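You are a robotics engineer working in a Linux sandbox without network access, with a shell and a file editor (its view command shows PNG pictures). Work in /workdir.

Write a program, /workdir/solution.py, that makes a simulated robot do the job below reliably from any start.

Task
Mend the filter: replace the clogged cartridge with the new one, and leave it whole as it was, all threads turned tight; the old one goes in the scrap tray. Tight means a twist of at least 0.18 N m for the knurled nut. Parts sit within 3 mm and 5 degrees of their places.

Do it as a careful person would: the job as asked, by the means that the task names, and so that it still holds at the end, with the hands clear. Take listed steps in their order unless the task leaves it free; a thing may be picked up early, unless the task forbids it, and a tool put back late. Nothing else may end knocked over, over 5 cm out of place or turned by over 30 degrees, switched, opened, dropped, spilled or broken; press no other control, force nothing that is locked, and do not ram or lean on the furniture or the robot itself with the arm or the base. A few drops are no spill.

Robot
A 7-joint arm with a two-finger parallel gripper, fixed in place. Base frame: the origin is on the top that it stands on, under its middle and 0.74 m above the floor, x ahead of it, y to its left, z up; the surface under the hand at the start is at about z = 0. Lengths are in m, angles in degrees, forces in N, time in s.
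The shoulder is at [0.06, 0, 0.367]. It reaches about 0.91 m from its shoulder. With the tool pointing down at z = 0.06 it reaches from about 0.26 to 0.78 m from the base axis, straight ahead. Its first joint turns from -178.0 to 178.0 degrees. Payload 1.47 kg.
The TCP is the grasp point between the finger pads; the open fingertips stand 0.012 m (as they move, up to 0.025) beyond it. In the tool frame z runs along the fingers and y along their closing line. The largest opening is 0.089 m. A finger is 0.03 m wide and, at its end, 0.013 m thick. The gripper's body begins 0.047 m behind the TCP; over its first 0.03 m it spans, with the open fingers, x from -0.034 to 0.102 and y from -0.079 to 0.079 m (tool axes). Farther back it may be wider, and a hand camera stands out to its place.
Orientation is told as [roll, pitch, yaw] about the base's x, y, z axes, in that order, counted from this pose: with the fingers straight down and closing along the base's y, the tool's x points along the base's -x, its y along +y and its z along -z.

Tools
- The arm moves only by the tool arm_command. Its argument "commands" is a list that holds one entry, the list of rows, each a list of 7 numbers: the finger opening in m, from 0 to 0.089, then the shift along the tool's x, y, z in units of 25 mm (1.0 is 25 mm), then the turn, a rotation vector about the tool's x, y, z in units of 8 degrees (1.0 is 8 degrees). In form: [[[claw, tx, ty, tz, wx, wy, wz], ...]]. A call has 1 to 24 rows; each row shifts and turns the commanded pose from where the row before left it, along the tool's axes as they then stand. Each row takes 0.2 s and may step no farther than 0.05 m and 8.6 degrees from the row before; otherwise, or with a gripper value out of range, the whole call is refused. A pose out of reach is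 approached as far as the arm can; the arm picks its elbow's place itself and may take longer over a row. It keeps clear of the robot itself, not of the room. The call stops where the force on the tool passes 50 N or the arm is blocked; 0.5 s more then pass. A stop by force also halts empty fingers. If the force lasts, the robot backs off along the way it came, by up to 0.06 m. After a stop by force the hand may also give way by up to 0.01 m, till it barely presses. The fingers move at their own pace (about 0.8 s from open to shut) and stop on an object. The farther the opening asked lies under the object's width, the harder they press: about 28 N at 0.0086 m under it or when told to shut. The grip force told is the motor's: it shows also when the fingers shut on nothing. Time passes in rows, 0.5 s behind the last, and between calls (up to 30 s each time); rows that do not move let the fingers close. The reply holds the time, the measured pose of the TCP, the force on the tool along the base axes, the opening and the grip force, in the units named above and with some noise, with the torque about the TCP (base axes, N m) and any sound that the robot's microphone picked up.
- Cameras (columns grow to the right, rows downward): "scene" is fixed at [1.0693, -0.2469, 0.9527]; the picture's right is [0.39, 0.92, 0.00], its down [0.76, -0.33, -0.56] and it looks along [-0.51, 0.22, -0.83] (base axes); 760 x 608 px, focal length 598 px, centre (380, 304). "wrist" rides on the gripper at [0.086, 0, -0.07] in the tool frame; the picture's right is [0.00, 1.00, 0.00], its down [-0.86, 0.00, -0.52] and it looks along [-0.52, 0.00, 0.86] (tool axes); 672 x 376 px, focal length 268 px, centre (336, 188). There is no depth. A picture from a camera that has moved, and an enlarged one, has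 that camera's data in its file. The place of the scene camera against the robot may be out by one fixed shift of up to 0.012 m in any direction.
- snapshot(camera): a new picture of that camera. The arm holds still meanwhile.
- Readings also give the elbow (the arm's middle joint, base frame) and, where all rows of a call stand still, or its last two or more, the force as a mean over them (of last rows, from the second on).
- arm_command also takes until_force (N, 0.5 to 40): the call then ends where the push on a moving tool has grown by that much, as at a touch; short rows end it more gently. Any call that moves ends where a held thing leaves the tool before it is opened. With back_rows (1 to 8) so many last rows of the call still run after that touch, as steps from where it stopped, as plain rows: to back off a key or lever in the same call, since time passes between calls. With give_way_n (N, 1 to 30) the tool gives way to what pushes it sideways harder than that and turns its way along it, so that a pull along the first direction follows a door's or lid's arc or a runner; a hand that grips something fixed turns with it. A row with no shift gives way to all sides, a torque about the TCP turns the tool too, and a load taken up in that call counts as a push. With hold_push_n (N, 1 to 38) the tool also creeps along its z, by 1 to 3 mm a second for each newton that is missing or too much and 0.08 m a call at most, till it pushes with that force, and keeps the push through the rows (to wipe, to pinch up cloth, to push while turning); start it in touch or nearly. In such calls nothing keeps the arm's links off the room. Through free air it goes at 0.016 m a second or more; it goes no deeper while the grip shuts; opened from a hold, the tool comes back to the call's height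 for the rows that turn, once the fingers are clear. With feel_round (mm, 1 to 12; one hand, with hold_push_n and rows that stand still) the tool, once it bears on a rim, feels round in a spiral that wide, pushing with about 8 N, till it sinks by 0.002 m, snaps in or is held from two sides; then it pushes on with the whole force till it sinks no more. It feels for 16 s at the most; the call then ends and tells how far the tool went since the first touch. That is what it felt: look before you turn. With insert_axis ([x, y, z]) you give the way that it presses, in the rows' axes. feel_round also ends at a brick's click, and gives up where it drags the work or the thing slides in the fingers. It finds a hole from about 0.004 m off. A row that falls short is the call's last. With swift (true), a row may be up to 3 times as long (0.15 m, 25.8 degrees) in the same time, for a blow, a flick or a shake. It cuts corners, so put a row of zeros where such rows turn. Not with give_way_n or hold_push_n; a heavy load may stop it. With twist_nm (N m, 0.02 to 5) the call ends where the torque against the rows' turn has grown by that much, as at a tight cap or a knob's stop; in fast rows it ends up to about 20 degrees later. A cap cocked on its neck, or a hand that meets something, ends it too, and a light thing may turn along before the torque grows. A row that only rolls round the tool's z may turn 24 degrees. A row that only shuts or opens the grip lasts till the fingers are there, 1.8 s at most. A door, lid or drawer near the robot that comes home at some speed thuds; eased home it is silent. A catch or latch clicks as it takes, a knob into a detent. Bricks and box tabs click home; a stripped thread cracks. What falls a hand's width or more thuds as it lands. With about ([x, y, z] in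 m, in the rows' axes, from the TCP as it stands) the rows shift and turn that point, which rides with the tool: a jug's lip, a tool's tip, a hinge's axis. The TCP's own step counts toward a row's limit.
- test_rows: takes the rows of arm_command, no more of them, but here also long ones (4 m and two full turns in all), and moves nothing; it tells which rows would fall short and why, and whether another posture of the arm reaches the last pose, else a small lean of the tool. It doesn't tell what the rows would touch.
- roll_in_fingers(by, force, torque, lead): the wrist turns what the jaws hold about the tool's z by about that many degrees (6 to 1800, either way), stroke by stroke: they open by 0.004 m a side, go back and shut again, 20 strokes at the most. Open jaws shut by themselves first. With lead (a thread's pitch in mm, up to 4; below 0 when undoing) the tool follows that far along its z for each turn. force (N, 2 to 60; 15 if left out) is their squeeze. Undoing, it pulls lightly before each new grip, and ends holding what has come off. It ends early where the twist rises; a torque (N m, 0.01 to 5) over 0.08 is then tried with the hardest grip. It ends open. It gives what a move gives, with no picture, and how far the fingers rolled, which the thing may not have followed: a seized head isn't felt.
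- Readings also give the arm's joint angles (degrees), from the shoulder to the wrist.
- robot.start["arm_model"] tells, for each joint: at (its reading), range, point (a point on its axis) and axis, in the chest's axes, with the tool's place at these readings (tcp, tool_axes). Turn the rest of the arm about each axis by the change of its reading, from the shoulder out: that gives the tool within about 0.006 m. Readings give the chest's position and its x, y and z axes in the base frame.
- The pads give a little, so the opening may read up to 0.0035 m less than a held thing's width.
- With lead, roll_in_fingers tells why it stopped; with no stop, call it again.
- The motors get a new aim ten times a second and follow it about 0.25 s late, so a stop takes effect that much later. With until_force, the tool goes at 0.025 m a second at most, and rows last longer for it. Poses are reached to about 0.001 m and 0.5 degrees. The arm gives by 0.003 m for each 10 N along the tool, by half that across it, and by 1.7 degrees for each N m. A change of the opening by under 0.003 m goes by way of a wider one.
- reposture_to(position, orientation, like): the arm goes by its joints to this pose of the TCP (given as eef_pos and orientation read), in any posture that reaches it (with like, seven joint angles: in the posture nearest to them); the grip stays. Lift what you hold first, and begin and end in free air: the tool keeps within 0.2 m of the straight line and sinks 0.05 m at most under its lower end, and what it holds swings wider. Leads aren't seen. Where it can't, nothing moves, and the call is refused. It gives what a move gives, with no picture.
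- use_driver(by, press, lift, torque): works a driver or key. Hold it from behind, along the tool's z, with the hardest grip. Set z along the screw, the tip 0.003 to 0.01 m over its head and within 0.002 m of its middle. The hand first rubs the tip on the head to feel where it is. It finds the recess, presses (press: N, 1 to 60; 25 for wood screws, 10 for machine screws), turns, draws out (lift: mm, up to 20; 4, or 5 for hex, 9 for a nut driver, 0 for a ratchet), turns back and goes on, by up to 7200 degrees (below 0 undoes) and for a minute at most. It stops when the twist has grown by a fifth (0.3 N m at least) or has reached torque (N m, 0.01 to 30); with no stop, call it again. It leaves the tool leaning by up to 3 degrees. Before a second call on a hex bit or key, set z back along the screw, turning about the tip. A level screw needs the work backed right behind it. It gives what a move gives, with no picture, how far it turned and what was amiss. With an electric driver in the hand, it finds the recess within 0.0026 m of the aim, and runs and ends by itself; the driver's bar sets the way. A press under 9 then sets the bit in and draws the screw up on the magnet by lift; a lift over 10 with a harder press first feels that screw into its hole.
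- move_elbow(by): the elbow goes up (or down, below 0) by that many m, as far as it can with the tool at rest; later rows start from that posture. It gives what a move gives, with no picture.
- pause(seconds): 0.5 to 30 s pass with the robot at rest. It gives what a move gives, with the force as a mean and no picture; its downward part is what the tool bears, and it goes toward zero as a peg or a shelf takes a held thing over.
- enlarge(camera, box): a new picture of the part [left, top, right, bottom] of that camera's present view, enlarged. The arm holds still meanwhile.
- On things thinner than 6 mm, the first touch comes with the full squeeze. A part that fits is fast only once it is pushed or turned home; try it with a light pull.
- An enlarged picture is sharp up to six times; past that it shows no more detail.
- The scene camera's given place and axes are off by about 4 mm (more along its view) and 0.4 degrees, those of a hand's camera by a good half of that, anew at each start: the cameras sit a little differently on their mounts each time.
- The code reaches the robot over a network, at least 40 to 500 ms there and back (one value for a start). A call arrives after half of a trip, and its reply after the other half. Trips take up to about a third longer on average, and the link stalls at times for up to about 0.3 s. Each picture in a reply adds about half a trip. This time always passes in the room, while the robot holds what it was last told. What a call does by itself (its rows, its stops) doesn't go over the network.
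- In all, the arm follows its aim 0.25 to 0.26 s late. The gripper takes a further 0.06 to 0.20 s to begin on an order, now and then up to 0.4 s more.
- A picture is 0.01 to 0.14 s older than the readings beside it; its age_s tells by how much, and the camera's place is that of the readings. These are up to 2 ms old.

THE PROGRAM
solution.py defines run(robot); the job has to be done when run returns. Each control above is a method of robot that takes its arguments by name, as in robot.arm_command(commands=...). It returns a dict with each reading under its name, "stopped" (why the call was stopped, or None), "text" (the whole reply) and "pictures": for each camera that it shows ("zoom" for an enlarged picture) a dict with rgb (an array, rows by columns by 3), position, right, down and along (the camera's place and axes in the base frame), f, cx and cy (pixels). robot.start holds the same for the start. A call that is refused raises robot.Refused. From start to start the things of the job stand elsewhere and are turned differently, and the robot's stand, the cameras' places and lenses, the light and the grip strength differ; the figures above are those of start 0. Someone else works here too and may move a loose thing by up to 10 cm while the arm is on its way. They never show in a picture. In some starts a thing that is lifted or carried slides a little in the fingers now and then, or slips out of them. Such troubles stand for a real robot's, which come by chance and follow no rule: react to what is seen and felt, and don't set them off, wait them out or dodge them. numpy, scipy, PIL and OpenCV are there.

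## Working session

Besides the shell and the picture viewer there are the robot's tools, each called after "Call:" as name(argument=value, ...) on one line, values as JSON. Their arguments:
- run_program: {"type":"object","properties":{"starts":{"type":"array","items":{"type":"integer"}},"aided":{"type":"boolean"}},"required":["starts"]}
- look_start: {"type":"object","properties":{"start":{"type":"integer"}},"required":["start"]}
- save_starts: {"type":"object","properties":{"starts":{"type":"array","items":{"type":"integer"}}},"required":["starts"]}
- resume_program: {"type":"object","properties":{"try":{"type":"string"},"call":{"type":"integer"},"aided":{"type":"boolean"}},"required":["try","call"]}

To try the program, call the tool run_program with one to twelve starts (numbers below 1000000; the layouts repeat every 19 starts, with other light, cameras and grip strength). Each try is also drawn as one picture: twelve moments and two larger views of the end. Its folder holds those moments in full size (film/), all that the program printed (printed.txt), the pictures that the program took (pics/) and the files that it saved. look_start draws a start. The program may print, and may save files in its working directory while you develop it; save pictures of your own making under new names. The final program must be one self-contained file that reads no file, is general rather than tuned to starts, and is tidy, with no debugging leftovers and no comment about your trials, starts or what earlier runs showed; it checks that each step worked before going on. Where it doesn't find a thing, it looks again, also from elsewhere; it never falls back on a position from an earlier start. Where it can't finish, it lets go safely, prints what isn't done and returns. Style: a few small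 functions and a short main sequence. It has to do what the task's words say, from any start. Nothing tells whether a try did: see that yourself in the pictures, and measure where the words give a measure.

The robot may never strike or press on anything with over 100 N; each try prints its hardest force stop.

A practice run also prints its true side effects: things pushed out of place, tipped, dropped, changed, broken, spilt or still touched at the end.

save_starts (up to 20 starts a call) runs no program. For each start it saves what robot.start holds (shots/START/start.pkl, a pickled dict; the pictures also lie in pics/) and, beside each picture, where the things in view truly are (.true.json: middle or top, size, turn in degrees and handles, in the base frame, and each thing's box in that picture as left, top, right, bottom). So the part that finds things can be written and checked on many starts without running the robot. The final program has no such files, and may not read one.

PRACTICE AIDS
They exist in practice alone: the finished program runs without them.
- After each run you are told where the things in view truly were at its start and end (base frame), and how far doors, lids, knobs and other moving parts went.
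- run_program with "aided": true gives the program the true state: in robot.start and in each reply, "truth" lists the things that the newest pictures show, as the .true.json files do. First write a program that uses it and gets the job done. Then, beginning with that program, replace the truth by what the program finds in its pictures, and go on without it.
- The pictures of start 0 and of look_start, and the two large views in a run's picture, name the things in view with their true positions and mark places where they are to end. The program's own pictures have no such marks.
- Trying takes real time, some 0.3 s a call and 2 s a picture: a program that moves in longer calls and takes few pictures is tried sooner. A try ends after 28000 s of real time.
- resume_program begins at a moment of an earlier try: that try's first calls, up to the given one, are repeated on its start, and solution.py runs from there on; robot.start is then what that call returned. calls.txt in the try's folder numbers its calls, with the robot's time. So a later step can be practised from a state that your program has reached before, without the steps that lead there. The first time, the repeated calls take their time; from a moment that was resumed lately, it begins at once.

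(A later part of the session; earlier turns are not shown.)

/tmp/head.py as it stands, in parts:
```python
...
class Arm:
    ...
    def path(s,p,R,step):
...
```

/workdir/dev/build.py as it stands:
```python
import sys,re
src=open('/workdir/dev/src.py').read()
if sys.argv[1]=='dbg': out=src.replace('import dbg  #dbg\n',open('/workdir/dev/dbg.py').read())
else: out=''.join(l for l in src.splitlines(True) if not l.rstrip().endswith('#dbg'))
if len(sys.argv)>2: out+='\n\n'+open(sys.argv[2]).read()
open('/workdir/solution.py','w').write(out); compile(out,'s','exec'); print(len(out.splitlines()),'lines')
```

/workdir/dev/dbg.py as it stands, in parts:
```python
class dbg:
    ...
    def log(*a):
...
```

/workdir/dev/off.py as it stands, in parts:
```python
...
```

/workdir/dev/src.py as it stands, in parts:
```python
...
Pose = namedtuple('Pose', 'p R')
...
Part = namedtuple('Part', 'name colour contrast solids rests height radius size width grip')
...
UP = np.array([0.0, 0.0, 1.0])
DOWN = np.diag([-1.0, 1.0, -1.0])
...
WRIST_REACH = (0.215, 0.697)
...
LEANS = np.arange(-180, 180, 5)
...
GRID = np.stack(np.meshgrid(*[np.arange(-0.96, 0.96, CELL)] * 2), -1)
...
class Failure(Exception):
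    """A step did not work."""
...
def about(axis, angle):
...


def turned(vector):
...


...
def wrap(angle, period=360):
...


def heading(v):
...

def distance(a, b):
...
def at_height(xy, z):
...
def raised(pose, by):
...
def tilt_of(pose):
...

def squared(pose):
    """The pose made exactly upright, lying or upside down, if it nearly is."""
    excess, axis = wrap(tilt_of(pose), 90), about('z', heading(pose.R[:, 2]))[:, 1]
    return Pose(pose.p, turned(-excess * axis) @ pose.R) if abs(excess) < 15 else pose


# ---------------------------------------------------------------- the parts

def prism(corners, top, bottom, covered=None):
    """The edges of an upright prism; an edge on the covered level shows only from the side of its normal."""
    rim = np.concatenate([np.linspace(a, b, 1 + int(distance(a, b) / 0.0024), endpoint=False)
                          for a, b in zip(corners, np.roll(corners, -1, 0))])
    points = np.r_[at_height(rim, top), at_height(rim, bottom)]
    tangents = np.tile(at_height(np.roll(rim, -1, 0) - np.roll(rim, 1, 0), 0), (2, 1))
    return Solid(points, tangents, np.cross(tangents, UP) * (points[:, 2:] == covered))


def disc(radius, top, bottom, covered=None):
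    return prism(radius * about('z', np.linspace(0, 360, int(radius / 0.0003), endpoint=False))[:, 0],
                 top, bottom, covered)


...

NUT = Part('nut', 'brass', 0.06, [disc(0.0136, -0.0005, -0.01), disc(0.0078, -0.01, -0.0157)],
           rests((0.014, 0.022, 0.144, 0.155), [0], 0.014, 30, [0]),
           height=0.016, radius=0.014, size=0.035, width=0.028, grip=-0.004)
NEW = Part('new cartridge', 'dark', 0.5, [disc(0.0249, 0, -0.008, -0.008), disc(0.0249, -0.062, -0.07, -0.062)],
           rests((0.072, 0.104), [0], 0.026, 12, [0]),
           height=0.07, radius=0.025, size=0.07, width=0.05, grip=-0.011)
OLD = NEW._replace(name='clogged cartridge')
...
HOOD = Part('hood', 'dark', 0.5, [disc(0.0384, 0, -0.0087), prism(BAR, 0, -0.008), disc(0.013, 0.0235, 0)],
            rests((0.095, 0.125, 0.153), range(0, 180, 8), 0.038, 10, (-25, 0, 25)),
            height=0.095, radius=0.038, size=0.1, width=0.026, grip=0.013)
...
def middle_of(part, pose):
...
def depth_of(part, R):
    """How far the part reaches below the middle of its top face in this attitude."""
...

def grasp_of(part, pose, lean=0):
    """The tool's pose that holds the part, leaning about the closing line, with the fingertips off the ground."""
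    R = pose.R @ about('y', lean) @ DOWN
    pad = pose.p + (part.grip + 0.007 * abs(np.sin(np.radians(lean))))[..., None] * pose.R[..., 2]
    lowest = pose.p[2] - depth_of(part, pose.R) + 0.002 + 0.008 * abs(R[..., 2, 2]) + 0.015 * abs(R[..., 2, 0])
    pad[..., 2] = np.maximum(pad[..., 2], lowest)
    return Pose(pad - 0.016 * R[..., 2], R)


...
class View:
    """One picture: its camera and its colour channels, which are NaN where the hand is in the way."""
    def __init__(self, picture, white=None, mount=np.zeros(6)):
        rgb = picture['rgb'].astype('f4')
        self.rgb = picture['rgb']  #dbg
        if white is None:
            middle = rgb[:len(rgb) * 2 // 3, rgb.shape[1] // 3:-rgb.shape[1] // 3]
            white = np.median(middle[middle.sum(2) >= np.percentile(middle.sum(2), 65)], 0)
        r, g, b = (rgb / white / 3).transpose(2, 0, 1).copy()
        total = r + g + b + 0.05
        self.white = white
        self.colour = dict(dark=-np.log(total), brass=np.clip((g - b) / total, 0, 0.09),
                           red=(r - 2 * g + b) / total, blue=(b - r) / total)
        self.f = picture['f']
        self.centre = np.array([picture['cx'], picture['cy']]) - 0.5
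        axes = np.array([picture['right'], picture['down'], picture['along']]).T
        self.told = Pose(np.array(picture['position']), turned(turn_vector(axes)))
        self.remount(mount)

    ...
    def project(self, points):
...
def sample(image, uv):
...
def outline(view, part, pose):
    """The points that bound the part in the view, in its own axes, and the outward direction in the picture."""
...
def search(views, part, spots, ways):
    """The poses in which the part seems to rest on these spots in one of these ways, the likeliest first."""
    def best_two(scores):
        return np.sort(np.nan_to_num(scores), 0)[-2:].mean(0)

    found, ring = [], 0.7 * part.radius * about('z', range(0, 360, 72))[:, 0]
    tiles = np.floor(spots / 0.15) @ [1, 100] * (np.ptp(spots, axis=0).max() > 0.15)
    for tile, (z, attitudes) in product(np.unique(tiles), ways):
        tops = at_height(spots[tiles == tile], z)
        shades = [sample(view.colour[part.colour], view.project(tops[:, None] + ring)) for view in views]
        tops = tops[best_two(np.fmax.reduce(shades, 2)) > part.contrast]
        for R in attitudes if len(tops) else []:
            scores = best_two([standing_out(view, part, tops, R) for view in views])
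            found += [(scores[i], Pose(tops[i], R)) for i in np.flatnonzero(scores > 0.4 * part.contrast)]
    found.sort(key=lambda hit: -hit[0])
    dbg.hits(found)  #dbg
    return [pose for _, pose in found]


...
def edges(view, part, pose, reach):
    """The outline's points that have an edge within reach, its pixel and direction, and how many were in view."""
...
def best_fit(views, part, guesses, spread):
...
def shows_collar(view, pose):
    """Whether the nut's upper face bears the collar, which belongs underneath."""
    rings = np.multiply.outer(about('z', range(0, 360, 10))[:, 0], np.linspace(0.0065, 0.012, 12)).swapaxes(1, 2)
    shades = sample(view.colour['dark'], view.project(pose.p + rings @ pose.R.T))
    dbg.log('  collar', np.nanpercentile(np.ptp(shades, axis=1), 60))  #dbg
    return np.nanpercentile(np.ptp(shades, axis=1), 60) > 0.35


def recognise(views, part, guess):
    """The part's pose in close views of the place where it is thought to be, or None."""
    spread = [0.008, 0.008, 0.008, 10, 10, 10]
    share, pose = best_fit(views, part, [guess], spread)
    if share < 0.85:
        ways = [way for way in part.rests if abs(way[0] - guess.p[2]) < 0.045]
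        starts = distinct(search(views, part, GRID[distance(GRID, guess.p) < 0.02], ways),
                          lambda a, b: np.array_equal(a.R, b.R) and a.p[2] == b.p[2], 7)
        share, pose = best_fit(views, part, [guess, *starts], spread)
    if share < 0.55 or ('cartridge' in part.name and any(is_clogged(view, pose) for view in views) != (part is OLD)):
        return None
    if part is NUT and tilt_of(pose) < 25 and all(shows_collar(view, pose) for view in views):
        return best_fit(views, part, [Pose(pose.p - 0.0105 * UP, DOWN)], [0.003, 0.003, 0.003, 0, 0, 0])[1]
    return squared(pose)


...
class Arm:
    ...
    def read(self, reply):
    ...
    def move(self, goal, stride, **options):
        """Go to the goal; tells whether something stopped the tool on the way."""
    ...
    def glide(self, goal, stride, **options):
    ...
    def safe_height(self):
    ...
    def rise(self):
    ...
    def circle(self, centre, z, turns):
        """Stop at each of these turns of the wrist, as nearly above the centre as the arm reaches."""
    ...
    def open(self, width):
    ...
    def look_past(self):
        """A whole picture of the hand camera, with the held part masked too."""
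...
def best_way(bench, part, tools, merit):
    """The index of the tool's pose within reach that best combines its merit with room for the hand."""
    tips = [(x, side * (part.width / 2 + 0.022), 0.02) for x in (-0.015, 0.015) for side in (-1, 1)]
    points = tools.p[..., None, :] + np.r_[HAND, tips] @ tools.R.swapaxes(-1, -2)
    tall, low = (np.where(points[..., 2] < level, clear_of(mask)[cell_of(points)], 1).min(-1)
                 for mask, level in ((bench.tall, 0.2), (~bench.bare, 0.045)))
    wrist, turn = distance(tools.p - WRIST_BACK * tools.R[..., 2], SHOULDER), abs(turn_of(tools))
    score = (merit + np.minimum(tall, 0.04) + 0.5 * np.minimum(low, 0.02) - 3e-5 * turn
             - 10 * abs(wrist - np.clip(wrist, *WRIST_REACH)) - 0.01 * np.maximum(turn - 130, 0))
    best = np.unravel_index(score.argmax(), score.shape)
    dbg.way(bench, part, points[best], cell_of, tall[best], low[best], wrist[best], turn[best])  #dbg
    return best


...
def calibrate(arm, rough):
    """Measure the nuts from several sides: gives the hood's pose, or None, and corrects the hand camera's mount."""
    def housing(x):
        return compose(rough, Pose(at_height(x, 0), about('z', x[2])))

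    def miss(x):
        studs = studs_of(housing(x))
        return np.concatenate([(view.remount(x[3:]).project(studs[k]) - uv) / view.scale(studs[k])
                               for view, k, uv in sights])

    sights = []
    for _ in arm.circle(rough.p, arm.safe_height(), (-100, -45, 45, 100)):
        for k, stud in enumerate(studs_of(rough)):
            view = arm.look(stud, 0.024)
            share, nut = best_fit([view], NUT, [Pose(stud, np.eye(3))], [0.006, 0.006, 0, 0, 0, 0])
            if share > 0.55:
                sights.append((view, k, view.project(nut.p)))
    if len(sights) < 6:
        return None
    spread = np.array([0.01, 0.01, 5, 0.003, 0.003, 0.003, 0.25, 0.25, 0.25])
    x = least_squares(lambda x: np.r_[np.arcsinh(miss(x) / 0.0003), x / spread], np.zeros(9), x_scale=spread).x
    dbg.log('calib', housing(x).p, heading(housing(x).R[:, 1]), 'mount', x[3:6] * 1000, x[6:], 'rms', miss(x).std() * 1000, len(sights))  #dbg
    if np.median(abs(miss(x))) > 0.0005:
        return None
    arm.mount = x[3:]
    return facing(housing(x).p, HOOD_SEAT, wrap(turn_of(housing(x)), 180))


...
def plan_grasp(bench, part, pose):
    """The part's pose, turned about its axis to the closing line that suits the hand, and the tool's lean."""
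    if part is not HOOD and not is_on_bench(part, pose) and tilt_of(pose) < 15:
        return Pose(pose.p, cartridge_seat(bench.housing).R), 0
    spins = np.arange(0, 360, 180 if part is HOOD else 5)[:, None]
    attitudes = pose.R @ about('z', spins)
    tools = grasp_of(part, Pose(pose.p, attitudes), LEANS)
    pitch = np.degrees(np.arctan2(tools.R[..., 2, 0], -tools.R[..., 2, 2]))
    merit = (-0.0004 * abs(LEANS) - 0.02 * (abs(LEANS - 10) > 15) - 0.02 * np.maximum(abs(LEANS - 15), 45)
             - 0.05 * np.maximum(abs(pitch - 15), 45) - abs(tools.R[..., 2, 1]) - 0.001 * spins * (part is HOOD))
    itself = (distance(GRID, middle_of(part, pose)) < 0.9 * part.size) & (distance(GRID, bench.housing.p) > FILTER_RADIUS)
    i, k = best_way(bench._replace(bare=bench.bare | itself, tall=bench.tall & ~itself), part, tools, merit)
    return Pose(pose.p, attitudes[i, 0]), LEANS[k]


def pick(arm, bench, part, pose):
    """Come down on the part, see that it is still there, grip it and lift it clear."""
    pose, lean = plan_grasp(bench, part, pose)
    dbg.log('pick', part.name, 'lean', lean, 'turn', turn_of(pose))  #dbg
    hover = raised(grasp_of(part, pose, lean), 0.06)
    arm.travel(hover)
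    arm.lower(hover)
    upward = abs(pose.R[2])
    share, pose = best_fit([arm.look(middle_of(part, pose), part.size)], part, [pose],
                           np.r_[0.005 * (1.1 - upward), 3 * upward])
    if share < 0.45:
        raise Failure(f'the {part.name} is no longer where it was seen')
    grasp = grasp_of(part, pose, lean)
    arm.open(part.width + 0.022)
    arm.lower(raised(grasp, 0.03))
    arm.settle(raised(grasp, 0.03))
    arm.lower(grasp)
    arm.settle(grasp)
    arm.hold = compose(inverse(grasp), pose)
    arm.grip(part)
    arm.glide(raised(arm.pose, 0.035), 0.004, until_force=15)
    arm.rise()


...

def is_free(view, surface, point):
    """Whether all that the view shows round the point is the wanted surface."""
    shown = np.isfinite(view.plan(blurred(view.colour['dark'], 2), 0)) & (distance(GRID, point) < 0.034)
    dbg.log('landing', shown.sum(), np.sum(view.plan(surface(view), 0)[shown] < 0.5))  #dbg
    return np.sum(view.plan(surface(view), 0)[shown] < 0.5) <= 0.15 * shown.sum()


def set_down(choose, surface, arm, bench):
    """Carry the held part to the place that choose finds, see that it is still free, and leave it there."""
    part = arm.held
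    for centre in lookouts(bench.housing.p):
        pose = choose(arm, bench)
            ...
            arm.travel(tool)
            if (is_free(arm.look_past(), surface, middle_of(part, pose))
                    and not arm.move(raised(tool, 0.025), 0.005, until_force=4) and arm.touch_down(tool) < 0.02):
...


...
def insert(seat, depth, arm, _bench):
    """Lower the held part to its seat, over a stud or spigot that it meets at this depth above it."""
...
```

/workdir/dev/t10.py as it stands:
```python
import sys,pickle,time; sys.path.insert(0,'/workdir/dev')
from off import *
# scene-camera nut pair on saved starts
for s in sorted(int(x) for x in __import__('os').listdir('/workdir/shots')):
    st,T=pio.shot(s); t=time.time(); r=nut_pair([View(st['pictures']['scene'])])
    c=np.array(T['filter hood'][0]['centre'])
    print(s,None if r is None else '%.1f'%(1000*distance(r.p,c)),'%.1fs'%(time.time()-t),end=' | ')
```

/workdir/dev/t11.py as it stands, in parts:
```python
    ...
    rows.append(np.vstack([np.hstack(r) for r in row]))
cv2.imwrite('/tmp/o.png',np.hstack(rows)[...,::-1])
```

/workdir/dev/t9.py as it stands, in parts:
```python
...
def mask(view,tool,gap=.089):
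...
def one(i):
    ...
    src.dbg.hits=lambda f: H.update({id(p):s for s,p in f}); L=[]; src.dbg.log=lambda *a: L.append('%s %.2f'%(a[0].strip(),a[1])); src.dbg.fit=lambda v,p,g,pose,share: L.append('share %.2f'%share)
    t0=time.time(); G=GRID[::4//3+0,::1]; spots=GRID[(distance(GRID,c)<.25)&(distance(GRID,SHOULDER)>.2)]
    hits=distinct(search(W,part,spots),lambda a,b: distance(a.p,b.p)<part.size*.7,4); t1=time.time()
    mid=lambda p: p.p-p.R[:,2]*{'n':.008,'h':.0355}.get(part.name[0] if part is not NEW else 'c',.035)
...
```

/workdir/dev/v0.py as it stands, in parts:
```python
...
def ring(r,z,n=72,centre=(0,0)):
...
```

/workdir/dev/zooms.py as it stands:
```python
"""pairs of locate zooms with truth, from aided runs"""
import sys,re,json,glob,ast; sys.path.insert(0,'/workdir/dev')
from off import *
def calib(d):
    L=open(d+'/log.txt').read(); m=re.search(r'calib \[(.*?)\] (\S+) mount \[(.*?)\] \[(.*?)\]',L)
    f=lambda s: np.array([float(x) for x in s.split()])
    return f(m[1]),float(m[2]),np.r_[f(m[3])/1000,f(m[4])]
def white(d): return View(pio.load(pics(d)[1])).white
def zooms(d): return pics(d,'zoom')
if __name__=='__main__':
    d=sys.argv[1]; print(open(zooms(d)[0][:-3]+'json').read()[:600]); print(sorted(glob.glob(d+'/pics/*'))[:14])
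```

```bash
cd /workdir && cat > dev/ed.py <<'EOF'
s=open('/workdir/dev/src.py').read()
def rep(a,b):
    global s
    assert s.count(a)==1,(s.count(a),a)
    s=s.replace(a,b)
def between(a,b,new):
    global s
    i=s.index(a); j=s.index(b,i); s=s[:i]+new+s[j:]
def save(): open('/workdir/dev/src.py','w').write(s)
EOF
python3 - <<'EOF'
import sys; sys.path.insert(0,'/workdir/dev')
from ed import *
rep("brass=np.clip((g - b) / total, 0, 0.09)","brass=np.clip((g - b) / total, 0, 0.1)")
rep("dict(dark=-np.log(total), brass","dict(dark=-np.log(3 * np.max([r, g, b], 0) + 0.05), brass")
rep("NUT = Part('nut', 'brass', 0.06,","NUT = Part('nut', 'brass', 0.045,")
between("def squared(pose):","# ---------------------------------------------------------------- the parts","")
rep("def grasp_of(part, pose, lean=0):",'''def squared(part, pose, within):
    """The pose made exactly upright, lying or upside down if it is so within this angle, and not under the bench."""
    excess, axis = wrap(tilt_of(pose), 90), about('z', heading(pose.R[:, 2]))[:, 1]
    R = turned(-excess * axis) @ pose.R if abs(excess) < within else pose.R
    top = middle_of(part, pose) + part.height / 2 * R[:, 2]
    return Pose(at_height(top, max(top[2], depth_of(part, R))), R)


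def grasp_of(part, pose, lean=0):''')
rep('''        return best_fit(views, part, [Pose(pose.p - 0.0105 * UP, DOWN)], [0.003, 0.003, 0.003, 0, 0, 0])[1]
    return squared(pose)''','''        pose = best_fit(views, part, [Pose(pose.p - 0.0105 * UP, DOWN)], [0.003, 0.003, 0.003, 0, 0, 0])[1]
    return squared(part, pose, 10)''')
rep("    for _ in arm.circle(rough.p, arm.safe_height(), (-100, -45, 45, 100)):",
    "    for _ in chain(arm.circle(rough.p, 0.36, (-90, 0, 90)), arm.circle(rough.p, 0.2, (-100, -45, 45, 100))):")
rep("    if len(sights) < 6:","    if len(sights) < 10:")
rep("    score = (merit + np.minimum(tall, 0.04) + 0.5 * np.minimum(low, 0.02) - 3e-5 * turn\n             - 10 * abs(wrist - np.clip(wrist, *WRIST_REACH)) - 0.01 * np.maximum(turn - 130, 0))",
"    score = (merit + np.minimum(tall, 0.04) + 4 * np.minimum(tall, 0.008) + 0.5 * np.minimum(low, 0.02)\n             - 10 * abs(wrist - np.clip(wrist, *WRIST_REACH)) - 5e-5 * turn - 0.02 * np.maximum(turn - 130, 0))")
rep("merit = (-0.0004 * abs(LEANS) - 0.02 * (abs(LEANS - 10) > 15) - 0.02 * np.maximum(abs(LEANS - 15), 45)\n             - 0.05 * np.maximum(abs(pitch - 15), 45) - abs(tools.R[..., 2, 1]) - 0.001 * spins * (part is HOOD))",
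    "merit = (-0.002 * abs(LEANS) - 0.1 * np.maximum(abs(LEANS - 15), 45) - 0.3 * np.maximum(abs(pitch - 15), 45)\n             - 3 * abs(tools.R[..., 2, 1]) - 0.001 * spins * (part is HOOD))")
rep('''    arm.glide(raised(arm.pose, 0.035), 0.004, until_force=15)
    arm.rise()
''','''    if arm.move(raised(arm.pose, 0.035), 0.004, until_force=15):
        arm.open(part.width + 0.022)
        raise Failure(f'the {part.name} does not come free')
    arm.rise()
''')
rep("def is_free(view, surface, point):","def is_free(view, surface, point, radius):")
rep("(distance(GRID, point) < 0.034)","(distance(GRID, point) < radius)")
rep("is_free(arm.look_past(), surface, middle_of(part, pose))","is_free(arm.look_past(), surface, middle_of(part, pose), part.radius + 0.017)")
rep('''                arm.open(part.width + 0.022)
                return pose''','''                arm.open(part.width + 0.022)
                return squared(part, pose, 45)''')
save()
EOF
sed -i 's/spots=GRID\[(distance(GRID,c)<.25)&(distance(GRID,SHOULDER)>.2)\]/st=1 if part is NUT else 2; spots=GRID[::st,::st][((distance(GRID,c)<.25)\&(distance(GRID,SHOULDER)>.2))[::st,::st]]/; s/search(W,part,spots)/search(W,part,spots,part.rests)/' dev/t9.py; OMP_NUM_THREADS=1 python3 dev/t9.py 2>&1 | cut -c1-190; OMP_NUM_THREADS=1 python3 dev/t10.py
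```

```text
 0 021-1 knur z0.014 t 90 | 0.10/188 0.09/0 0.02/219 0.02/200 2.5s | err 0.7 tilt 90 share 0.86 0.1s
 1 021-1 knur z0.014 t 90 | 0.09/2 0.04/108 0.04/57 0.02/101 0.8s | err 1.0 tilt 90 share 0.74 share 0.78 1.0s
 2 021-12 knur z0.149 t 31 | 0.10/3 0.09/129 0.02/220 0.02/246 2.0s | err 0.8 tilt 27 share 0.79 share 0.95 0.4s
 3 021-15 knur z0.133 t  0 | 0.10/38 0.10/3 0.03/124 0.02/125 1.7s | err 0.6 tilt 0 share 0.96 collar 0.02 0.1s
 4 021-15 knur z0.139 t  0 | 0.10/3 0.10/128 0.03/131 0.02/207 1.9s | err 0.6 tilt 0 share 1.00 collar 0.02 0.1s
 5 021-3 knur z0.008 t180 | 0.09/2 0.03/285 0.02/130 0.02/141 1.8s | err 1.4 tilt 180 share 0.96 collar 0.90 collar 0.88 share 0.96 0.1s
 6 021-3 filt z0.058 t 65 |  23.3s
 7 021-3 clog z0.025 t 90 | 0.71/182 0.55/1 0.43/2 2.8s | err 1.0 tilt 90 share 0.73 share 0.73 pleats -0.31 0.8s
 8 021-5 knur z0.008 t180 | 0.08/2 0.04/176 0.04/199 0.03/192 1.0s | err 0.9 tilt 180 share 0.80 share 0.80 collar 0.73 collar 0.54 share 0.77 1.0s
 9 021-5 knur z0.008 t180 | 0.09/257 0.09/2 2.5s | err 0.9 tilt 180 share 0.76 share 0.78 collar 0.98 collar 0.87 share 0.68 1.0s
10 021-5 filt z0.090 t  0 | 0.33/2 32.2s | err 1.1 tilt 0 share 0.89 0.1s
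11 021-5 filt z0.117 t 41 | 0.27/64 30.6s | None share 0.24 share 0.40 1.2s
12 021-5 clog z0.024 t 91 | 0.40/3 0.38/4 3.8s | err 1.0 tilt 90 share 0.67 share 0.67 pleats -0.32 0.9s
13 021-5 new  z0.025 t 90 | 0.50/1 0.49/4 4.4s | None share 0.51 share 0.52 0.9s
14 021-8 knur z0.016 t180 | 0.10/2 0.09/170 0.02/165 0.02/122 1.9s | err 0.5 tilt 180 share 0.65 share 0.66 collar 0.44 collar 0.75 share 0.59 1.3s
15 021-9 knur z0.139 t  0 | 0.10/3 0.10/125 0.02/235 0.02/129 2.3s | err 0.9 tilt 0 share 0.97 collar 0.04 0.1s
16 021-9 knur z0.008 t180 | 0.09/226 0.09/2 0.04/141 0.04/201 1.2s | err 0.7 tilt 180 share 0.94 collar 0.93 collar 0.76 share 0.89 0.2s
17 021-9 clog z0.025 t 90 | 0.63/2 0.49/2 4.3s | err 0.4 tilt 90 share 0.72 share 0.72 pleats -0.32 0.9s
18 021-9 new  z0.030 t 99 | 0.52/256 0.35/4 0.24/6 2.5s | None share 0.40 share 0.40 0.8s
19 022-20 knur z0.008 t180 | 0.10/2 0.05/285 0.04/109 0.04/99 1.2s | err 0.1 tilt 180 share 0.97 collar 0.56 collar 0.58 share 0.94 0.2s
20 022-20 knur z0.008 t180 | 0.09/6 0.03/130 1.9s | err 0.5 tilt 180 share 0.91 collar 0.87 collar 0.90 share 0.94 0.2s
21 022-20 filt z0.038 t 89 | 0.40/1 26.1s | err 1.2 tilt 90 share 0.68 share 0.70 1.2s
22 022-22 new  z0.025 t 90 | 0.46/1 0.37/1 2.8s | err 0.3 tilt 90 share 0.64 share 0.64 pleats 0.00 pleats 0.01 0.9s
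23 022-24 knur z0.008 t180 | 0.10/6 0.09/278 3.4s | err 0.8 tilt 180 share 0.96 collar 0.89 collar 0.69 share 0.94 0.2s
24 022-24 knur z0.008 t180 | 0.10/179 0.09/2 1.5s | err 0.9 tilt 180 share 0.94 collar 0.76 collar 0.69 share 0.94 0.2s
25 022-27 knur z0.008 t180 | 0.10/2 0.04/130 0.02/130 0.02/130 1.9s | err 0.9 tilt 180 share 0.90 collar 1.00 collar 0.86 share 0.96 0.1s
26 022-31 knur z0.014 t 90 | 0.09/249 0.09/1 1.4s | err 1.4 tilt 90 share 0.68 share 0.88 1.1s
27 022-31 new  z0.024 t 90 | 0.46/4 0.35/2 0.28/198 0.24/205 3.9s | err 1.4 tilt 90 share 0.60 share 0.60 pleats 0.01 pleats 0.01 0.7s
28 022-33 knur z0.008 t180 | 0.10/6 0.10/183 0.02/208 0.02/200 0.7s | err 1.0 tilt 180 share 0.73 share 0.75 collar 0.85 collar 0.59 share 0.73 0.9s
29 022-33 knur z0.008 t180 | 0.10/2 0.05/114 0.04/147 0.03/250 0.7s | err 0.7 tilt 180 share 0.96 collar 0.61 collar 0.90 share 0.95 0.1s
30 022-33 new  z0.041 t 50 | 0.38/15 0.36/15 0.20/210 2.5s | None share 0.30 share 0.38 0.7s
0 1.1 0.6s | 1 6.5 0.5s | 2 6.8 0.3s | 3 7.6 0.4s | 4 12.8 0.6s | 5 11.3 0.4s | 6 4.6 0.4s | 7 3.2 0.5s | 8 5.0 0.5s | 9 14.2 0.3s | 10 12.9 0.5s | 11 12.0 0.4s | 12 9.1 0.4s | 13 13.5 0.6s | 14 15.6 0.4s | 15 16.3 0.6s | 16 12.7 0.5s | 17 13.2 0.5s | 18 5.6 0.4s | 
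```

```bash
cd /workdir && cat > dev/t13.py <<'EOF'
import sys; sys.path.insert(0,'/workdir/dev')
import t9; from t9 import *
ims=[]
for i in map(int,sys.argv[1:]):
    f,r=R[i]; t=r['t']; part=NUT if 'nut' in t['name'] else HOOD if 'hood' in t['name'] else OLD if 'clog' in t['name'] else NEW
    W=[mask(View(p,r['white'],r['mount']),tool) for p,tool in r['wide']]; C=[mask(View(p,r['white'],r['mount']),tool) for p,tool in r['close']][::2]
    c=np.array(t['centre']); spots=GRID[::2,::2][(distance(GRID,c)<.07)[::2,::2]]
    h=search(W,part,spots,part.rests); h=h[0] if h else Pose(c,np.eye(3)); L=[]
    src.dbg.fit=lambda v,p,g,pose,share: L.append((share,pose))
    recognise(C,part,h); share,pose=L[-1]
    for v in C:
        pts,_=outline(v,part,pose); P=pose.p+pts@pose.R.T; goal=edges(v,part,pose,.0012)[1]; im=v.rgb.copy()
        for q in v.project(P): cv2.circle(im,tuple(int(x) for x in np.rint(q)),1,(0,255,0),-1)
        for q in goal: cv2.circle(im,tuple(int(x) for x in np.rint(q)),1,(255,0,255),-1)
        im=cv2.resize(im,(560,313),interpolation=cv2.INTER_AREA); cv2.putText(im,'%d %.2f'%(i,share),(5,20),0,.6,(255,255,0)); ims.append(im)
cv2.imwrite('/tmp/o.png',np.vstack([np.hstack(ims[k:k+2]) for k in range(0,len(ims),2)])[...,::-1])
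EOF
OMP_NUM_THREADS=1 python3 dev/t13.py 13 18 22
```

```text
(no output)
```

View /tmp/o.png

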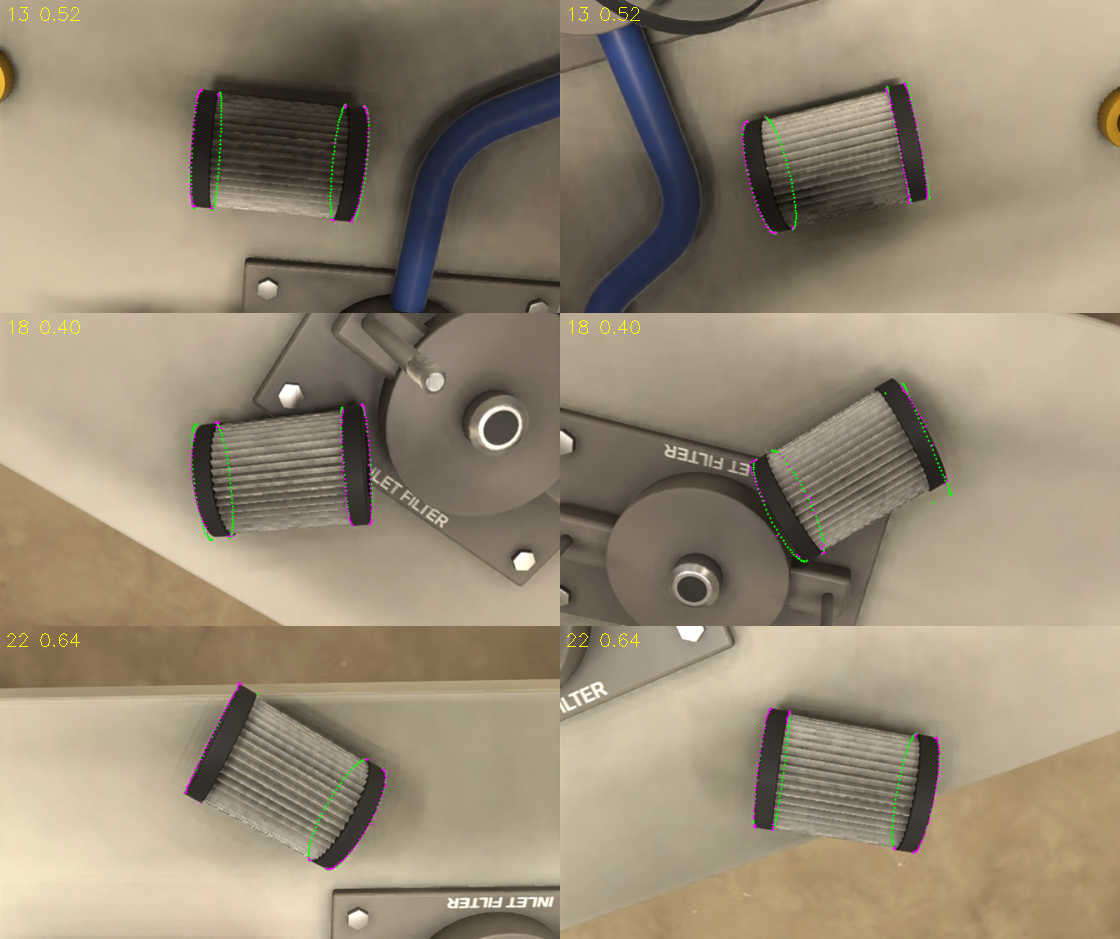

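```bash
cd /workdir && python3 - <<'EOF'
import sys; sys.path.insert(0,'/workdir/dev')
from ed import *
rep('''    return prism(radius * about('z', np.linspace(0, 360, int(radius / 0.0003), endpoint=False))[:, 0],
                 top, bottom, covered)''','''    return prism(ring(radius, int(radius / 0.0003)), top, bottom, covered)''')
rep('''def prism(''','''def ring(radius, count):
    return radius * about('z', np.linspace(0, 360, count, endpoint=False))[..., 0]


def prism(''')
rep("    found, ring = [], 0.7 * part.radius * about('z', range(0, 360, 72))[:, 0]\n","    found, probes = [], ring(0.7 * part.radius, 5)\n")
rep("tops[:, None] + ring)","tops[:, None] + probes)")
rep("    rings = np.multiply.outer(about('z', range(0, 360, 10))[:, 0], np.linspace(0.0065, 0.012, 12)).swapaxes(1, 2)\n    shades = sample(view.colour['dark'], view.project(pose.p + rings @ pose.R.T))",
    "    rings = np.stack([ring(radius, 36) for radius in np.linspace(0.0065, 0.012, 12)], 1)\n    shades = sample(view.colour['dark'], view.project(pose.p + rings @ pose.R.T))")
save()
EOF
OMP_NUM_THREADS=1 python3 dev/t9.py 7 12 13 17 18 22 27 30 2>&1 | cut -c1-190; OMP_NUM_THREADS=1 python3 dev/t12.py cartridge runs/023_start0 runs/023_start6; python3 dev/build.py dbg
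```

```text
 7 021-3 clog z0.025 t 90 | 0.76/182 0.74/1 0.62/4 2.7s | err 1.1 tilt 90 share 0.98 pleats -0.30 0.1s
12 021-5 clog z0.024 t 91 | 0.69/4 0.58/3 2.9s | err 1.0 tilt 90 share 0.91 pleats -0.32 0.1s
13 021-5 new  z0.025 t 90 | 0.87/1 0.68/4 0.22/252 3.5s | err 0.6 tilt 90 share 0.78 share 0.82 pleats -0.02 pleats 0.00 0.7s
17 021-9 clog z0.025 t 90 | 0.75/2 0.61/2 3.4s | err 0.4 tilt 90 share 0.95 pleats -0.33 0.1s
18 021-9 new  z0.030 t 99 | 0.76/256 0.55/5 0.45/6 1.9s | err 1.3 tilt 90 share 0.40 share 0.84 pleats 0.00 pleats 0.00 0.6s
22 022-22 new  z0.025 t 90 | 0.67/1 0.57/1 2.0s | err 0.3 tilt 90 share 0.99 pleats 0.00 pleats 0.00 0.1s
27 022-31 new  z0.024 t 90 | 0.75/4 0.67/5 0.32/198 0.24/51 3.4s | err 1.3 tilt 90 share 0.96 pleats 0.01 pleats 0.01 0.1s
30 022-33 new  z0.041 t 50 | 0.32/15 0.25/15 2.7s | None share 0.18 share 0.22 0.8s
1024 z0.100 share 0.98 tilt 0.0 err [-0.4 -0.1  0.2] | 1138 z0.072 share 0.87 tilt 0.2 err [ 0.  -0.4  0.3] | 1270 z0.100 share 0.99 tilt 0.1 err [-0.3 -0.1 -0. ] | 
657 z0.100 share 0.99 tilt 0.2 err [ 0.6 -0.4 -0.7] | 724 z0.070 share 0.99 tilt 0.2 err [ 0.5  0.4 -0.9] | 764 z0.072 share 0.99 tilt 0.3 err [ 0.3  0.3 -1.2] | 834 z0.100 share 0.98 tilt 0.3 err [ 0.3 -0.5 -1.2] | 
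1056 lines
```

Call:
run_program(starts=[39,40,41,42,43,45,46,47,48,49,50,51], aided=true)

```text
start 39: the program ran to its end; ended at 171 s after 144 calls; force stops 0; side effects: none; picture: runs/024_start39/film.png
truly, at the start (base frame, m): new cartridge middle [0.321, 0.238, 0.035], turned 0.0 degrees; filter hood middle [0.41, 0.368, 0.09], turned 45.0 degrees; knurled nut middle [0.365, 0.323, 0.133], turned 45.0 degrees; knurled nut middle [0.455, 0.413, 0.133], turned 45.0 degrees; clogged cartridge middle [0.41, 0.368, 0.065], turned 45.0 degrees; scrap tray top [0.51, 0.541, 0.004], turned 55.0 degrees; leaflet middle [-0.07, 0.417, 0.133], turned 46.0 degrees
truly, at the end (base frame, m): new cartridge middle [0.321, 0.238, 0.035], turned 0.0 degrees; filter hood middle [0.41, 0.368, 0.09], turned 45.0 degrees; knurled nut middle [0.365, 0.323, 0.133], turned 45.0 degrees; knurled nut middle [0.455, 0.413, 0.133], turned 45.0 degrees; clogged cartridge middle [0.41, 0.368, 0.065], turned 45.0 degrees; scrap tray top [0.51, 0.541, 0.004], turned 55.0 degrees; scrap tray middle [0.51, 0.541, 0.018], turned 55.0 degrees
Stopped: the filter with its two nuts is not to be seen. Not done: find the filter, take the nuts off, take the hood off, scrap the clogged cartridge, put the new cartridge in, put the hood on, put the nuts on, tighten the nuts

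start 40: the program ran to its end; ended at 921 s after 348 calls; force stops 0; side effects: pressed on wallx- with the arm or base; picture: runs/024_start40/film.png
truly, at the start (base frame, m): new cartridge middle [0.731, 0.272, 0.035], turned 35.0 degrees; filter hood middle [0.55, 0.28, 0.09], turned -180.0 degrees; knurled nut middle [0.614, 0.28, 0.133], turned -180.0 degrees; knurled nut middle [0.486, 0.28, 0.133], turned -180.0 degrees; clogged cartridge middle [0.55, 0.28, 0.065], turned -180.0 degrees; scrap tray top [0.288, 0.32, 0.004], turned 165.0 degrees; scrap tray middle [0.288, 0.32, 0.018], turned 165.0 degrees
truly, at the end (base frame, m): new cartridge middle [0.549, 0.28, 0.065], turned -4.0 degrees; filter hood middle [0.324, 0.096, 0.06], turned -170.0 degrees; knurled nut middle [0.384, 0.156, 0.008], turned -1.0 degrees; knurled nut middle [0.289, 0.169, 0.008], turned 54.0 degrees; clogged cartridge middle [0.28, 0.312, 0.039], turned 145.0 degrees; scrap tray top [0.289, 0.32, 0.004], turned 165.0 degrees; scrap tray middle [0.289, 0.32, 0.018], turned 165.0 degrees
595 RETRY the hand met something on its way [0.3554 0.0982 0.2936]
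Trying again: the hand met something on its way.
784 RETRY the fingers did not get the new cartridge [0.7289 0.2752 0.0756]
Trying again: the fingers did not get the new cartridge.
908 RETRY the hand met something on its way [0.3278 0.0937 0.3604]
Trying again: the hand met something on its way.
Stopped: the hand met something on its way. Not done: put the hood on, put the nuts on, tighten the nuts

start 41: the program ran to its end; ended at 200 s after 165 calls; force stops 0; side effects: none; picture: runs/024_start41/film.png
truly, at the start (base frame, m): new cartridge middle [0.303, 0.066, 0.035], turned 38.0 degrees; filter hood middle [0.45, 0.02, 0.09], turned 0.0 degrees; knurled nut middle [0.386, 0.02, 0.133], turned 0.0 degrees; knurled nut middle [0.514, 0.02, 0.133], turned 0.0 degrees; clogged cartridge middle [0.45, 0.02, 0.065], turned 0.0 degrees; scrap tray top [0.635, 0.057, 0.004], turned 0.0 degrees; leaflet middle [0.274, 0.371, 0.133], turned 4.0 degrees
truly, at the end (base frame, m): new cartridge middle [0.303, 0.066, 0.035], turned 38.0 degrees; filter hood middle [0.45, 0.02, 0.09], turned 0.0 degrees; knurled nut middle [0.386, 0.02, 0.133], turned 0.0 degrees; knurled nut middle [0.514, 0.02, 0.133], turned 0.0 degrees; clogged cartridge middle [0.45, 0.02, 0.065], turned 0.0 degrees; scrap tray top [0.635, 0.057, 0.004], turned 0.0 degrees; scrap tray middle [0.635, 0.057, 0.018], turned 0.0 degrees; leaflet middle [0.274, 0.371, 0.133], turned 4.0 degrees
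Stopped: the filter with its two nuts is not to be seen. Not done: find the filter, take the nuts off, take the hood off, scrap the clogged cartridge, put the new cartridge in, put the hood on, put the nuts on, tighten the nuts

start 42: the program ran to its end; ended at 1709 s after 612 calls; force stops 0; side effects: none; picture: runs/024_start42/film.png
truly, at the start (base frame, m): new cartridge middle [0.504, -0.08, 0.035], turned 82.0 degrees; filter hood middle [0.55, 0.02, 0.09], turned 0.0 degrees; knurled nut middle [0.486, 0.02, 0.133], turned 0.0 degrees; knurled nut middle [0.614, 0.02, 0.133], turned 0.0 degrees; clogged cartridge middle [0.55, 0.02, 0.065], turned 0.0 degrees; scrap tray top [0.79, 0.059, 0.004], turned -18.0 degrees; leaflet middle [0.367, 0.295, 0.133], turned 14.0 degrees
truly, at the end (base frame, m): new cartridge middle [0.551, 0.02, 0.065], turned 166.0 degrees; filter hood middle [0.55, 0.021, 0.09], turned 0.0 degrees; knurled nut middle [0.486, 0.02, 0.133], turned -153.0 degrees; knurled nut middle [0.614, 0.02, 0.133], turned -137.0 degrees; clogged cartridge middle [0.776, 0.062, 0.039], turned 5.0 degrees; scrap tray top [0.79, 0.059, 0.004], turned -18.0 degrees; leaflet middle [0.367, 0.295, 0.133], turned 14.0 degrees; scrap tray middle [0.79, 0.059, 0.018], turned -18.0 degrees
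964 RETRY the nut slipped out of the fingers [0.7097 -0.0605 0.0531]
Trying again: the nut slipped out of the fingers.
The filter is mended.

start 43: the program ran to its end; ended at 1699 s after 612 calls; force stops 0; side effects: none; picture: runs/024_start43/film.png
truly, at the start (base frame, m): new cartridge middle [0.46, 0.339, 0.035], turned 171.0 degrees; filter hood middle [0.332, 0.375, 0.09], turned -135.0 degrees; knurled nut middle [0.378, 0.42, 0.133], turned -135.0 degrees; knurled nut middle [0.287, 0.33, 0.133], turned -135.0 degrees; clogged cartridge middle [0.332, 0.375, 0.065], turned -135.0 degrees; scrap tray top [0.301, 0.167, 0.004], turned -139.0 degrees; scrap tray middle [0.301, 0.167, 0.018], turned -139.0 degrees
truly, at the end (base frame, m): new cartridge middle [0.333, 0.375, 0.065], turned 130.0 degrees; filter hood middle [0.332, 0.375, 0.09], turned -135.0 degrees; knurled nut middle [0.378, 0.42, 0.133], turned 62.0 degrees; knurled nut middle [0.287, 0.33, 0.133], turned -164.0 degrees; clogged cartridge middle [0.284, 0.152, 0.039], turned 174.0 degrees; scrap tray top [0.301, 0.167, 0.004], turned -139.0 degrees; scrap tray middle [0.301, 0.167, 0.018], turned -139.0 degrees
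851 RETRY the hood is no longer where it was seen [0.5527 0.43 0.1851]
Trying again: the hood is no longer where it was seen.
The filter is mended.

start 45: the program ran to its end; ended at 1810 s after 648 calls; force stops 0; side effects: none; picture: runs/024_start45/film.png
truly, at the start (base frame, m): new cartridge middle [0.087, -0.379, 0.035], turned -81.0 degrees; filter hood middle [0.262, -0.516, 0.09], turned -45.0 degrees; knurled nut middle [0.216, -0.471, 0.133], turned -45.0 degrees; knurled nut middle [0.307, -0.561, 0.133], turned -45.0 degrees; clogged cartridge middle [0.262, -0.516, 0.065], turned -45.0 degrees; scrap tray top [0.469, -0.641, 0.004], turned -25.0 degrees; leaflet middle [0.356, -0.204, 0.133], turned -44.0 degrees
truly, at the end (base frame, m): new cartridge middle [0.262, -0.516, 0.065], turned 83.0 degrees; filter hood middle [0.261, -0.517, 0.09], turned -45.0 degrees; knurled nut middle [0.216, -0.471, 0.133], turned 93.0 degrees; knurled nut middle [0.307, -0.561, 0.133], turned 100.0 degrees; clogged cartridge middle [0.463, -0.628, 0.039], turned -37.0 degrees; scrap tray top [0.469, -0.641, 0.004], turned -25.0 degrees; scrap tray middle [0.469, -0.641, 0.018], turned -25.0 degrees; leaflet middle [0.356, -0.204, 0.133], turned -44.0 degrees
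734 RETRY the hood slipped out of the fingers [0.2037 -0.325 0.1846]
Trying again: the hood slipped out of the fingers.
908 RETRY the new cartridge is no longer where it was seen [0.085 -0.3795 0.1353]
Trying again: the new cartridge is no longer where it was seen.
1049 RETRY the hood slipped out of the fingers [0.2034 -0.3239 0.2585]
Trying again: the hood slipped out of the fingers.
The filter is mended.

start 46: the program ran to its end; ended at 220 s after 144 calls; force stops 0; side effects: none; picture: runs/024_start46/film.png
truly, at the start (base frame, m): new cartridge middle [0.253, 0.281, 0.035], turned 178.0 degrees; filter hood middle [0.375, 0.403, 0.09], turned 45.0 degrees; knurled nut middle [0.329, 0.358, 0.133], turned 45.0 degrees; knurled nut middle [0.42, 0.448, 0.133], turned 45.0 degrees; clogged cartridge middle [0.375, 0.403, 0.065], turned 45.0 degrees; scrap tray top [0.509, 0.576, 0.004], turned 45.0 degrees; leaflet middle [-0.082, 0.469, 0.133], turned 41.0 degrees
truly, at the end (base frame, m): new cartridge middle [0.253, 0.281, 0.035], turned 178.0 degrees; filter hood middle [0.375, 0.403, 0.09], turned 45.0 degrees; knurled nut middle [0.329, 0.358, 0.133], turned 45.0 degrees; knurled nut middle [0.42, 0.448, 0.133], turned 45.0 degrees; clogged cartridge middle [0.375, 0.403, 0.065], turned 45.0 degrees; scrap tray top [0.509, 0.576, 0.004], turned 45.0 degrees; leaflet middle [-0.082, 0.469, 0.133], turned 41.0 degrees
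Stopped: the filter with its two nuts is not to be seen. Not done: find the filter, take the nuts off, take the hood off, scrap the clogged cartridge, put the new cartridge in, put the hood on, put the nuts on, tighten the nuts

start 47: the program ran to its end; ended at 1231 s after 507 calls; force stops 0; side effects: none; picture: runs/024_start47/film.png
truly, at the start (base frame, m): new cartridge middle [0.713, 0.205, 0.035], turned -26.0 degrees; filter hood middle [0.55, 0.18, 0.09], turned -180.0 degrees; knurled nut middle [0.614, 0.18, 0.133], turned -180.0 degrees; knurled nut middle [0.486, 0.18, 0.133], turned -180.0 degrees; clogged cartridge middle [0.55, 0.18, 0.065], turned -180.0 degrees; scrap tray top [0.286, 0.225, 0.004], turned -163.0 degrees
truly, at the end (base frame, m): new cartridge middle [0.551, 0.18, 0.065], turned -39.0 degrees; filter hood middle [0.297, -0.008, 0.06], turned 157.0 degrees; knurled nut middle [0.693, 0.093, 0.008], turned -72.0 degrees; knurled nut middle [0.372, 0.071, 0.008], turned 37.0 degrees; clogged cartridge middle [0.269, 0.212, 0.039], turned 126.0 degrees; scrap tray top [0.286, 0.226, 0.004], turned -163.0 degrees; scrap tray middle [0.286, 0.226, 0.018], turned -163.0 degrees
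289 RETRY the nut slipped out of the fingers [0.7073 0.0727 0.198]
Trying again: the nut slipped out of the fingers.
868 RETRY the hood is no longer where it was seen [0.3462 -0.0098 0.1846]
Trying again: the hood is no longer where it was seen.
989 RETRY the arm does not get to its goal [0.2958 -0.0084 0.1676]
Trying again: the arm does not get to its goal.
1018 RETRY the arm does not get to its goal [0.2962 -0.009 0.1727]
Trying again: the arm does not get to its goal.
1048 RETRY the arm does not get to its goal [0.2957 -0.0086 0.1687]
Trying again: the arm does not get to its goal.
1077 RETRY the arm does not get to its goal [0.2973 -0.0087 0.162]
Trying again: the arm does not get to its goal.
1107 RETRY the arm does not get to its goal [0.2962 -0.0089 0.1618]
Trying again: the arm does not get to its goal.
1137 RETRY the arm does not get to its goal [0.297 -0.0086 0.1622]
Trying again: the arm does not get to its goal.
1167 RETRY the arm does not get to its goal [0.2973 -0.01 0.1619]
Trying again: the arm does not get to its goal.
1196 RETRY the arm does not get to its goal [0.2979 -0.0092 0.1674]
Trying again: the arm does not get to its goal.
1225 RETRY the arm does not get to its goal [0.2973 -0.0093 0.1701]
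Trying again: the arm does not get to its goal.
Stopped: the hood does not get to its place. Not done: put the hood on, put the nuts on, tighten the nuts

start 48: the program ran to its end; ended at 1106 s after 473 calls; force stops 0; side effects: none; picture: runs/024_start48/film.png
truly, at the start (base frame, m): new cartridge middle [0.264, 0.114, 0.035], turned -106.0 degrees; filter hood middle [0.339, 0.297, 0.09], turned 45.0 degrees; knurled nut middle [0.294, 0.252, 0.133], turned 45.0 degrees; knurled nut middle [0.385, 0.342, 0.133], turned 45.0 degrees; clogged cartridge middle [0.339, 0.297, 0.065], turned 45.0 degrees; scrap tray top [0.443, 0.557, 0.004], turned 55.0 degrees; scrap tray middle [0.443, 0.557, 0.018], turned 55.0 degrees
truly, at the end (base frame, m): new cartridge middle [0.264, 0.113, 0.035], turned -107.0 degrees; filter hood middle [0.168, 0.396, 0.06], turned -115.0 degrees; knurled nut middle [0.157, 0.313, 0.008], turned -122.0 degrees; knurled nut middle [0.504, 0.385, 0.008], turned -65.0 degrees; clogged cartridge middle [0.443, 0.561, 0.039], turned 55.0 degrees; scrap tray top [0.443, 0.558, 0.004], turned 55.0 degrees
773 RETRY the hand met something on its way [0.2653 0.1141 0.0884]
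Trying again: the hand met something on its way.
809 RETRY the hand met something on its way [0.2643 0.114 0.0887]
Trying again: the hand met something on its way.
845 RETRY the hand met something on its way [0.2638 0.1135 0.0914]
Trying again: the hand met something on its way.
890 RETRY the new cartridge does not come free [0.2641 0.1136 0.0748]
Trying again: the new cartridge does not come free.
927 RETRY the hand met something on its way [0.2652 0.1128 0.0882]
Trying again: the hand met something on its way.
959 RETRY the hand met something on its way [0.2641 0.1135 0.0889]
Trying again: the hand met something on its way.
994 RETRY the hand met something on its way [0.2641 0.1134 0.0948]
Trying again: the hand met something on its way.
1027 RETRY the hand met something on its way [0.2637 0.113 0.0899]
Trying again: the hand met something on its way.
1063 RETRY the hand met something on its way [0.2645 0.1118 0.0868]
Trying again: the hand met something on its way.
1099 RETRY the hand met something on its way [0.2649 0.1137 0.0968]
Trying again: the hand met something on its way.
Stopped: the new cartridge does not get to its place. Not done: put the new cartridge in, put the hood on, put the nuts on, tighten the nuts

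start 49: the program ran to its end; ended at 1888 s after 594 calls; force stops 0; side effects: none; picture: runs/024_start49/film.png
truly, at the start (base frame, m): new cartridge middle [0.231, 0.296, 0.035], turned -49.0 degrees; filter hood middle [0.375, 0.403, 0.09], turned 45.0 degrees; knurled nut middle [0.329, 0.358, 0.133], turned 45.0 degrees; knurled nut middle [0.42, 0.448, 0.133], turned 45.0 degrees; clogged cartridge middle [0.375, 0.403, 0.065], turned 45.0 degrees; scrap tray top [0.53, 0.601, 0.004], turned 18.0 degrees; leaflet middle [0.036, 0.474, 0.133], turned 31.0 degrees
truly, at the end (base frame, m): new cartridge middle [0.375, 0.403, 0.065], turned -96.0 degrees; filter hood middle [0.374, 0.404, 0.09], turned 45.0 degrees; knurled nut middle [0.329, 0.358, 0.133], turned -58.0 degrees; knurled nut middle [0.42, 0.448, 0.133], turned 24.0 degrees; clogged cartridge middle [0.54, 0.593, 0.039], turned 82.0 degrees; scrap tray top [0.53, 0.601, 0.004], turned 18.0 degrees; leaflet middle [0.036, 0.474, 0.133], turned 31.0 degrees; scrap tray middle [0.53, 0.601, 0.018], turned 18.0 degrees
The filter is mended.

start 50: the program ran to its end; ended at 252 s after 165 calls; force stops 0; side effects: none; picture: runs/024_start50/film.png
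truly, at the start (base frame, m): new cartridge middle [0.161, 0.362, 0.035], turned -51.0 degrees; filter hood middle [0.339, 0.297, 0.09], turned 45.0 degrees; knurled nut middle [0.294, 0.252, 0.133], turned 45.0 degrees; knurled nut middle [0.385, 0.342, 0.133], turned 45.0 degrees; clogged cartridge middle [0.339, 0.297, 0.065], turned 45.0 degrees; scrap tray top [0.531, 0.407, 0.004], turned 41.0 degrees; leaflet middle [-0.064, 0.449, 0.133], turned 34.0 degrees
truly, at the end (base frame, m): new cartridge middle [0.161, 0.362, 0.035], turned -51.0 degrees; filter hood middle [0.339, 0.297, 0.09], turned 45.0 degrees; knurled nut middle [0.294, 0.252, 0.133], turned 45.0 degrees; knurled nut middle [0.385, 0.342, 0.133], turned 45.0 degrees; clogged cartridge middle [0.339, 0.297, 0.065], turned 45.0 degrees; scrap tray top [0.531, 0.407, 0.004], turned 41.0 degrees; scrap tray middle [0.531, 0.407, 0.018], turned 41.0 degrees
Stopped: the filter with its two nuts is not to be seen. Not done: find the filter, take the nuts off, take the hood off, scrap the clogged cartridge, put the new cartridge in, put the hood on, put the nuts on, tighten the nuts

start 51: the program ran to its end; ended at 2064 s after 641 calls; force stops 0; side effects: none; picture: runs/024_start51/film.png
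truly, at the start (base frame, m): new cartridge middle [0.718, 0.272, 0.035], turned -111.0 degrees; filter hood middle [0.55, 0.18, 0.09], turned -180.0 degrees; knurled nut middle [0.614, 0.18, 0.133], turned -180.0 degrees; knurled nut middle [0.486, 0.18, 0.133], turned -180.0 degrees; clogged cartridge middle [0.55, 0.18, 0.065], turned -180.0 degrees; scrap tray top [0.322, 0.081, 0.004], turned -154.0 degrees; scrap tray middle [0.322, 0.081, 0.018], turned -154.0 degrees
truly, at the end (base frame, m): new cartridge middle [0.551, 0.18, 0.065], turned -127.0 degrees; filter hood middle [0.551, 0.181, 0.09], turned 180.0 degrees; knurled nut middle [0.614, 0.18, 0.133], turned 84.0 degrees; knurled nut middle [0.486, 0.18, 0.133], turned 65.0 degrees; clogged cartridge middle [0.304, 0.07, 0.039], turned 160.0 degrees; scrap tray top [0.322, 0.081, 0.004], turned -154.0 degrees; scrap tray middle [0.322, 0.081, 0.018], turned -154.0 degrees
1109 RETRY the hood is no longer where it was seen [0.3848 0.264 0.1843]
Trying again: the hood is no longer where it was seen.
The filter is mended.
```

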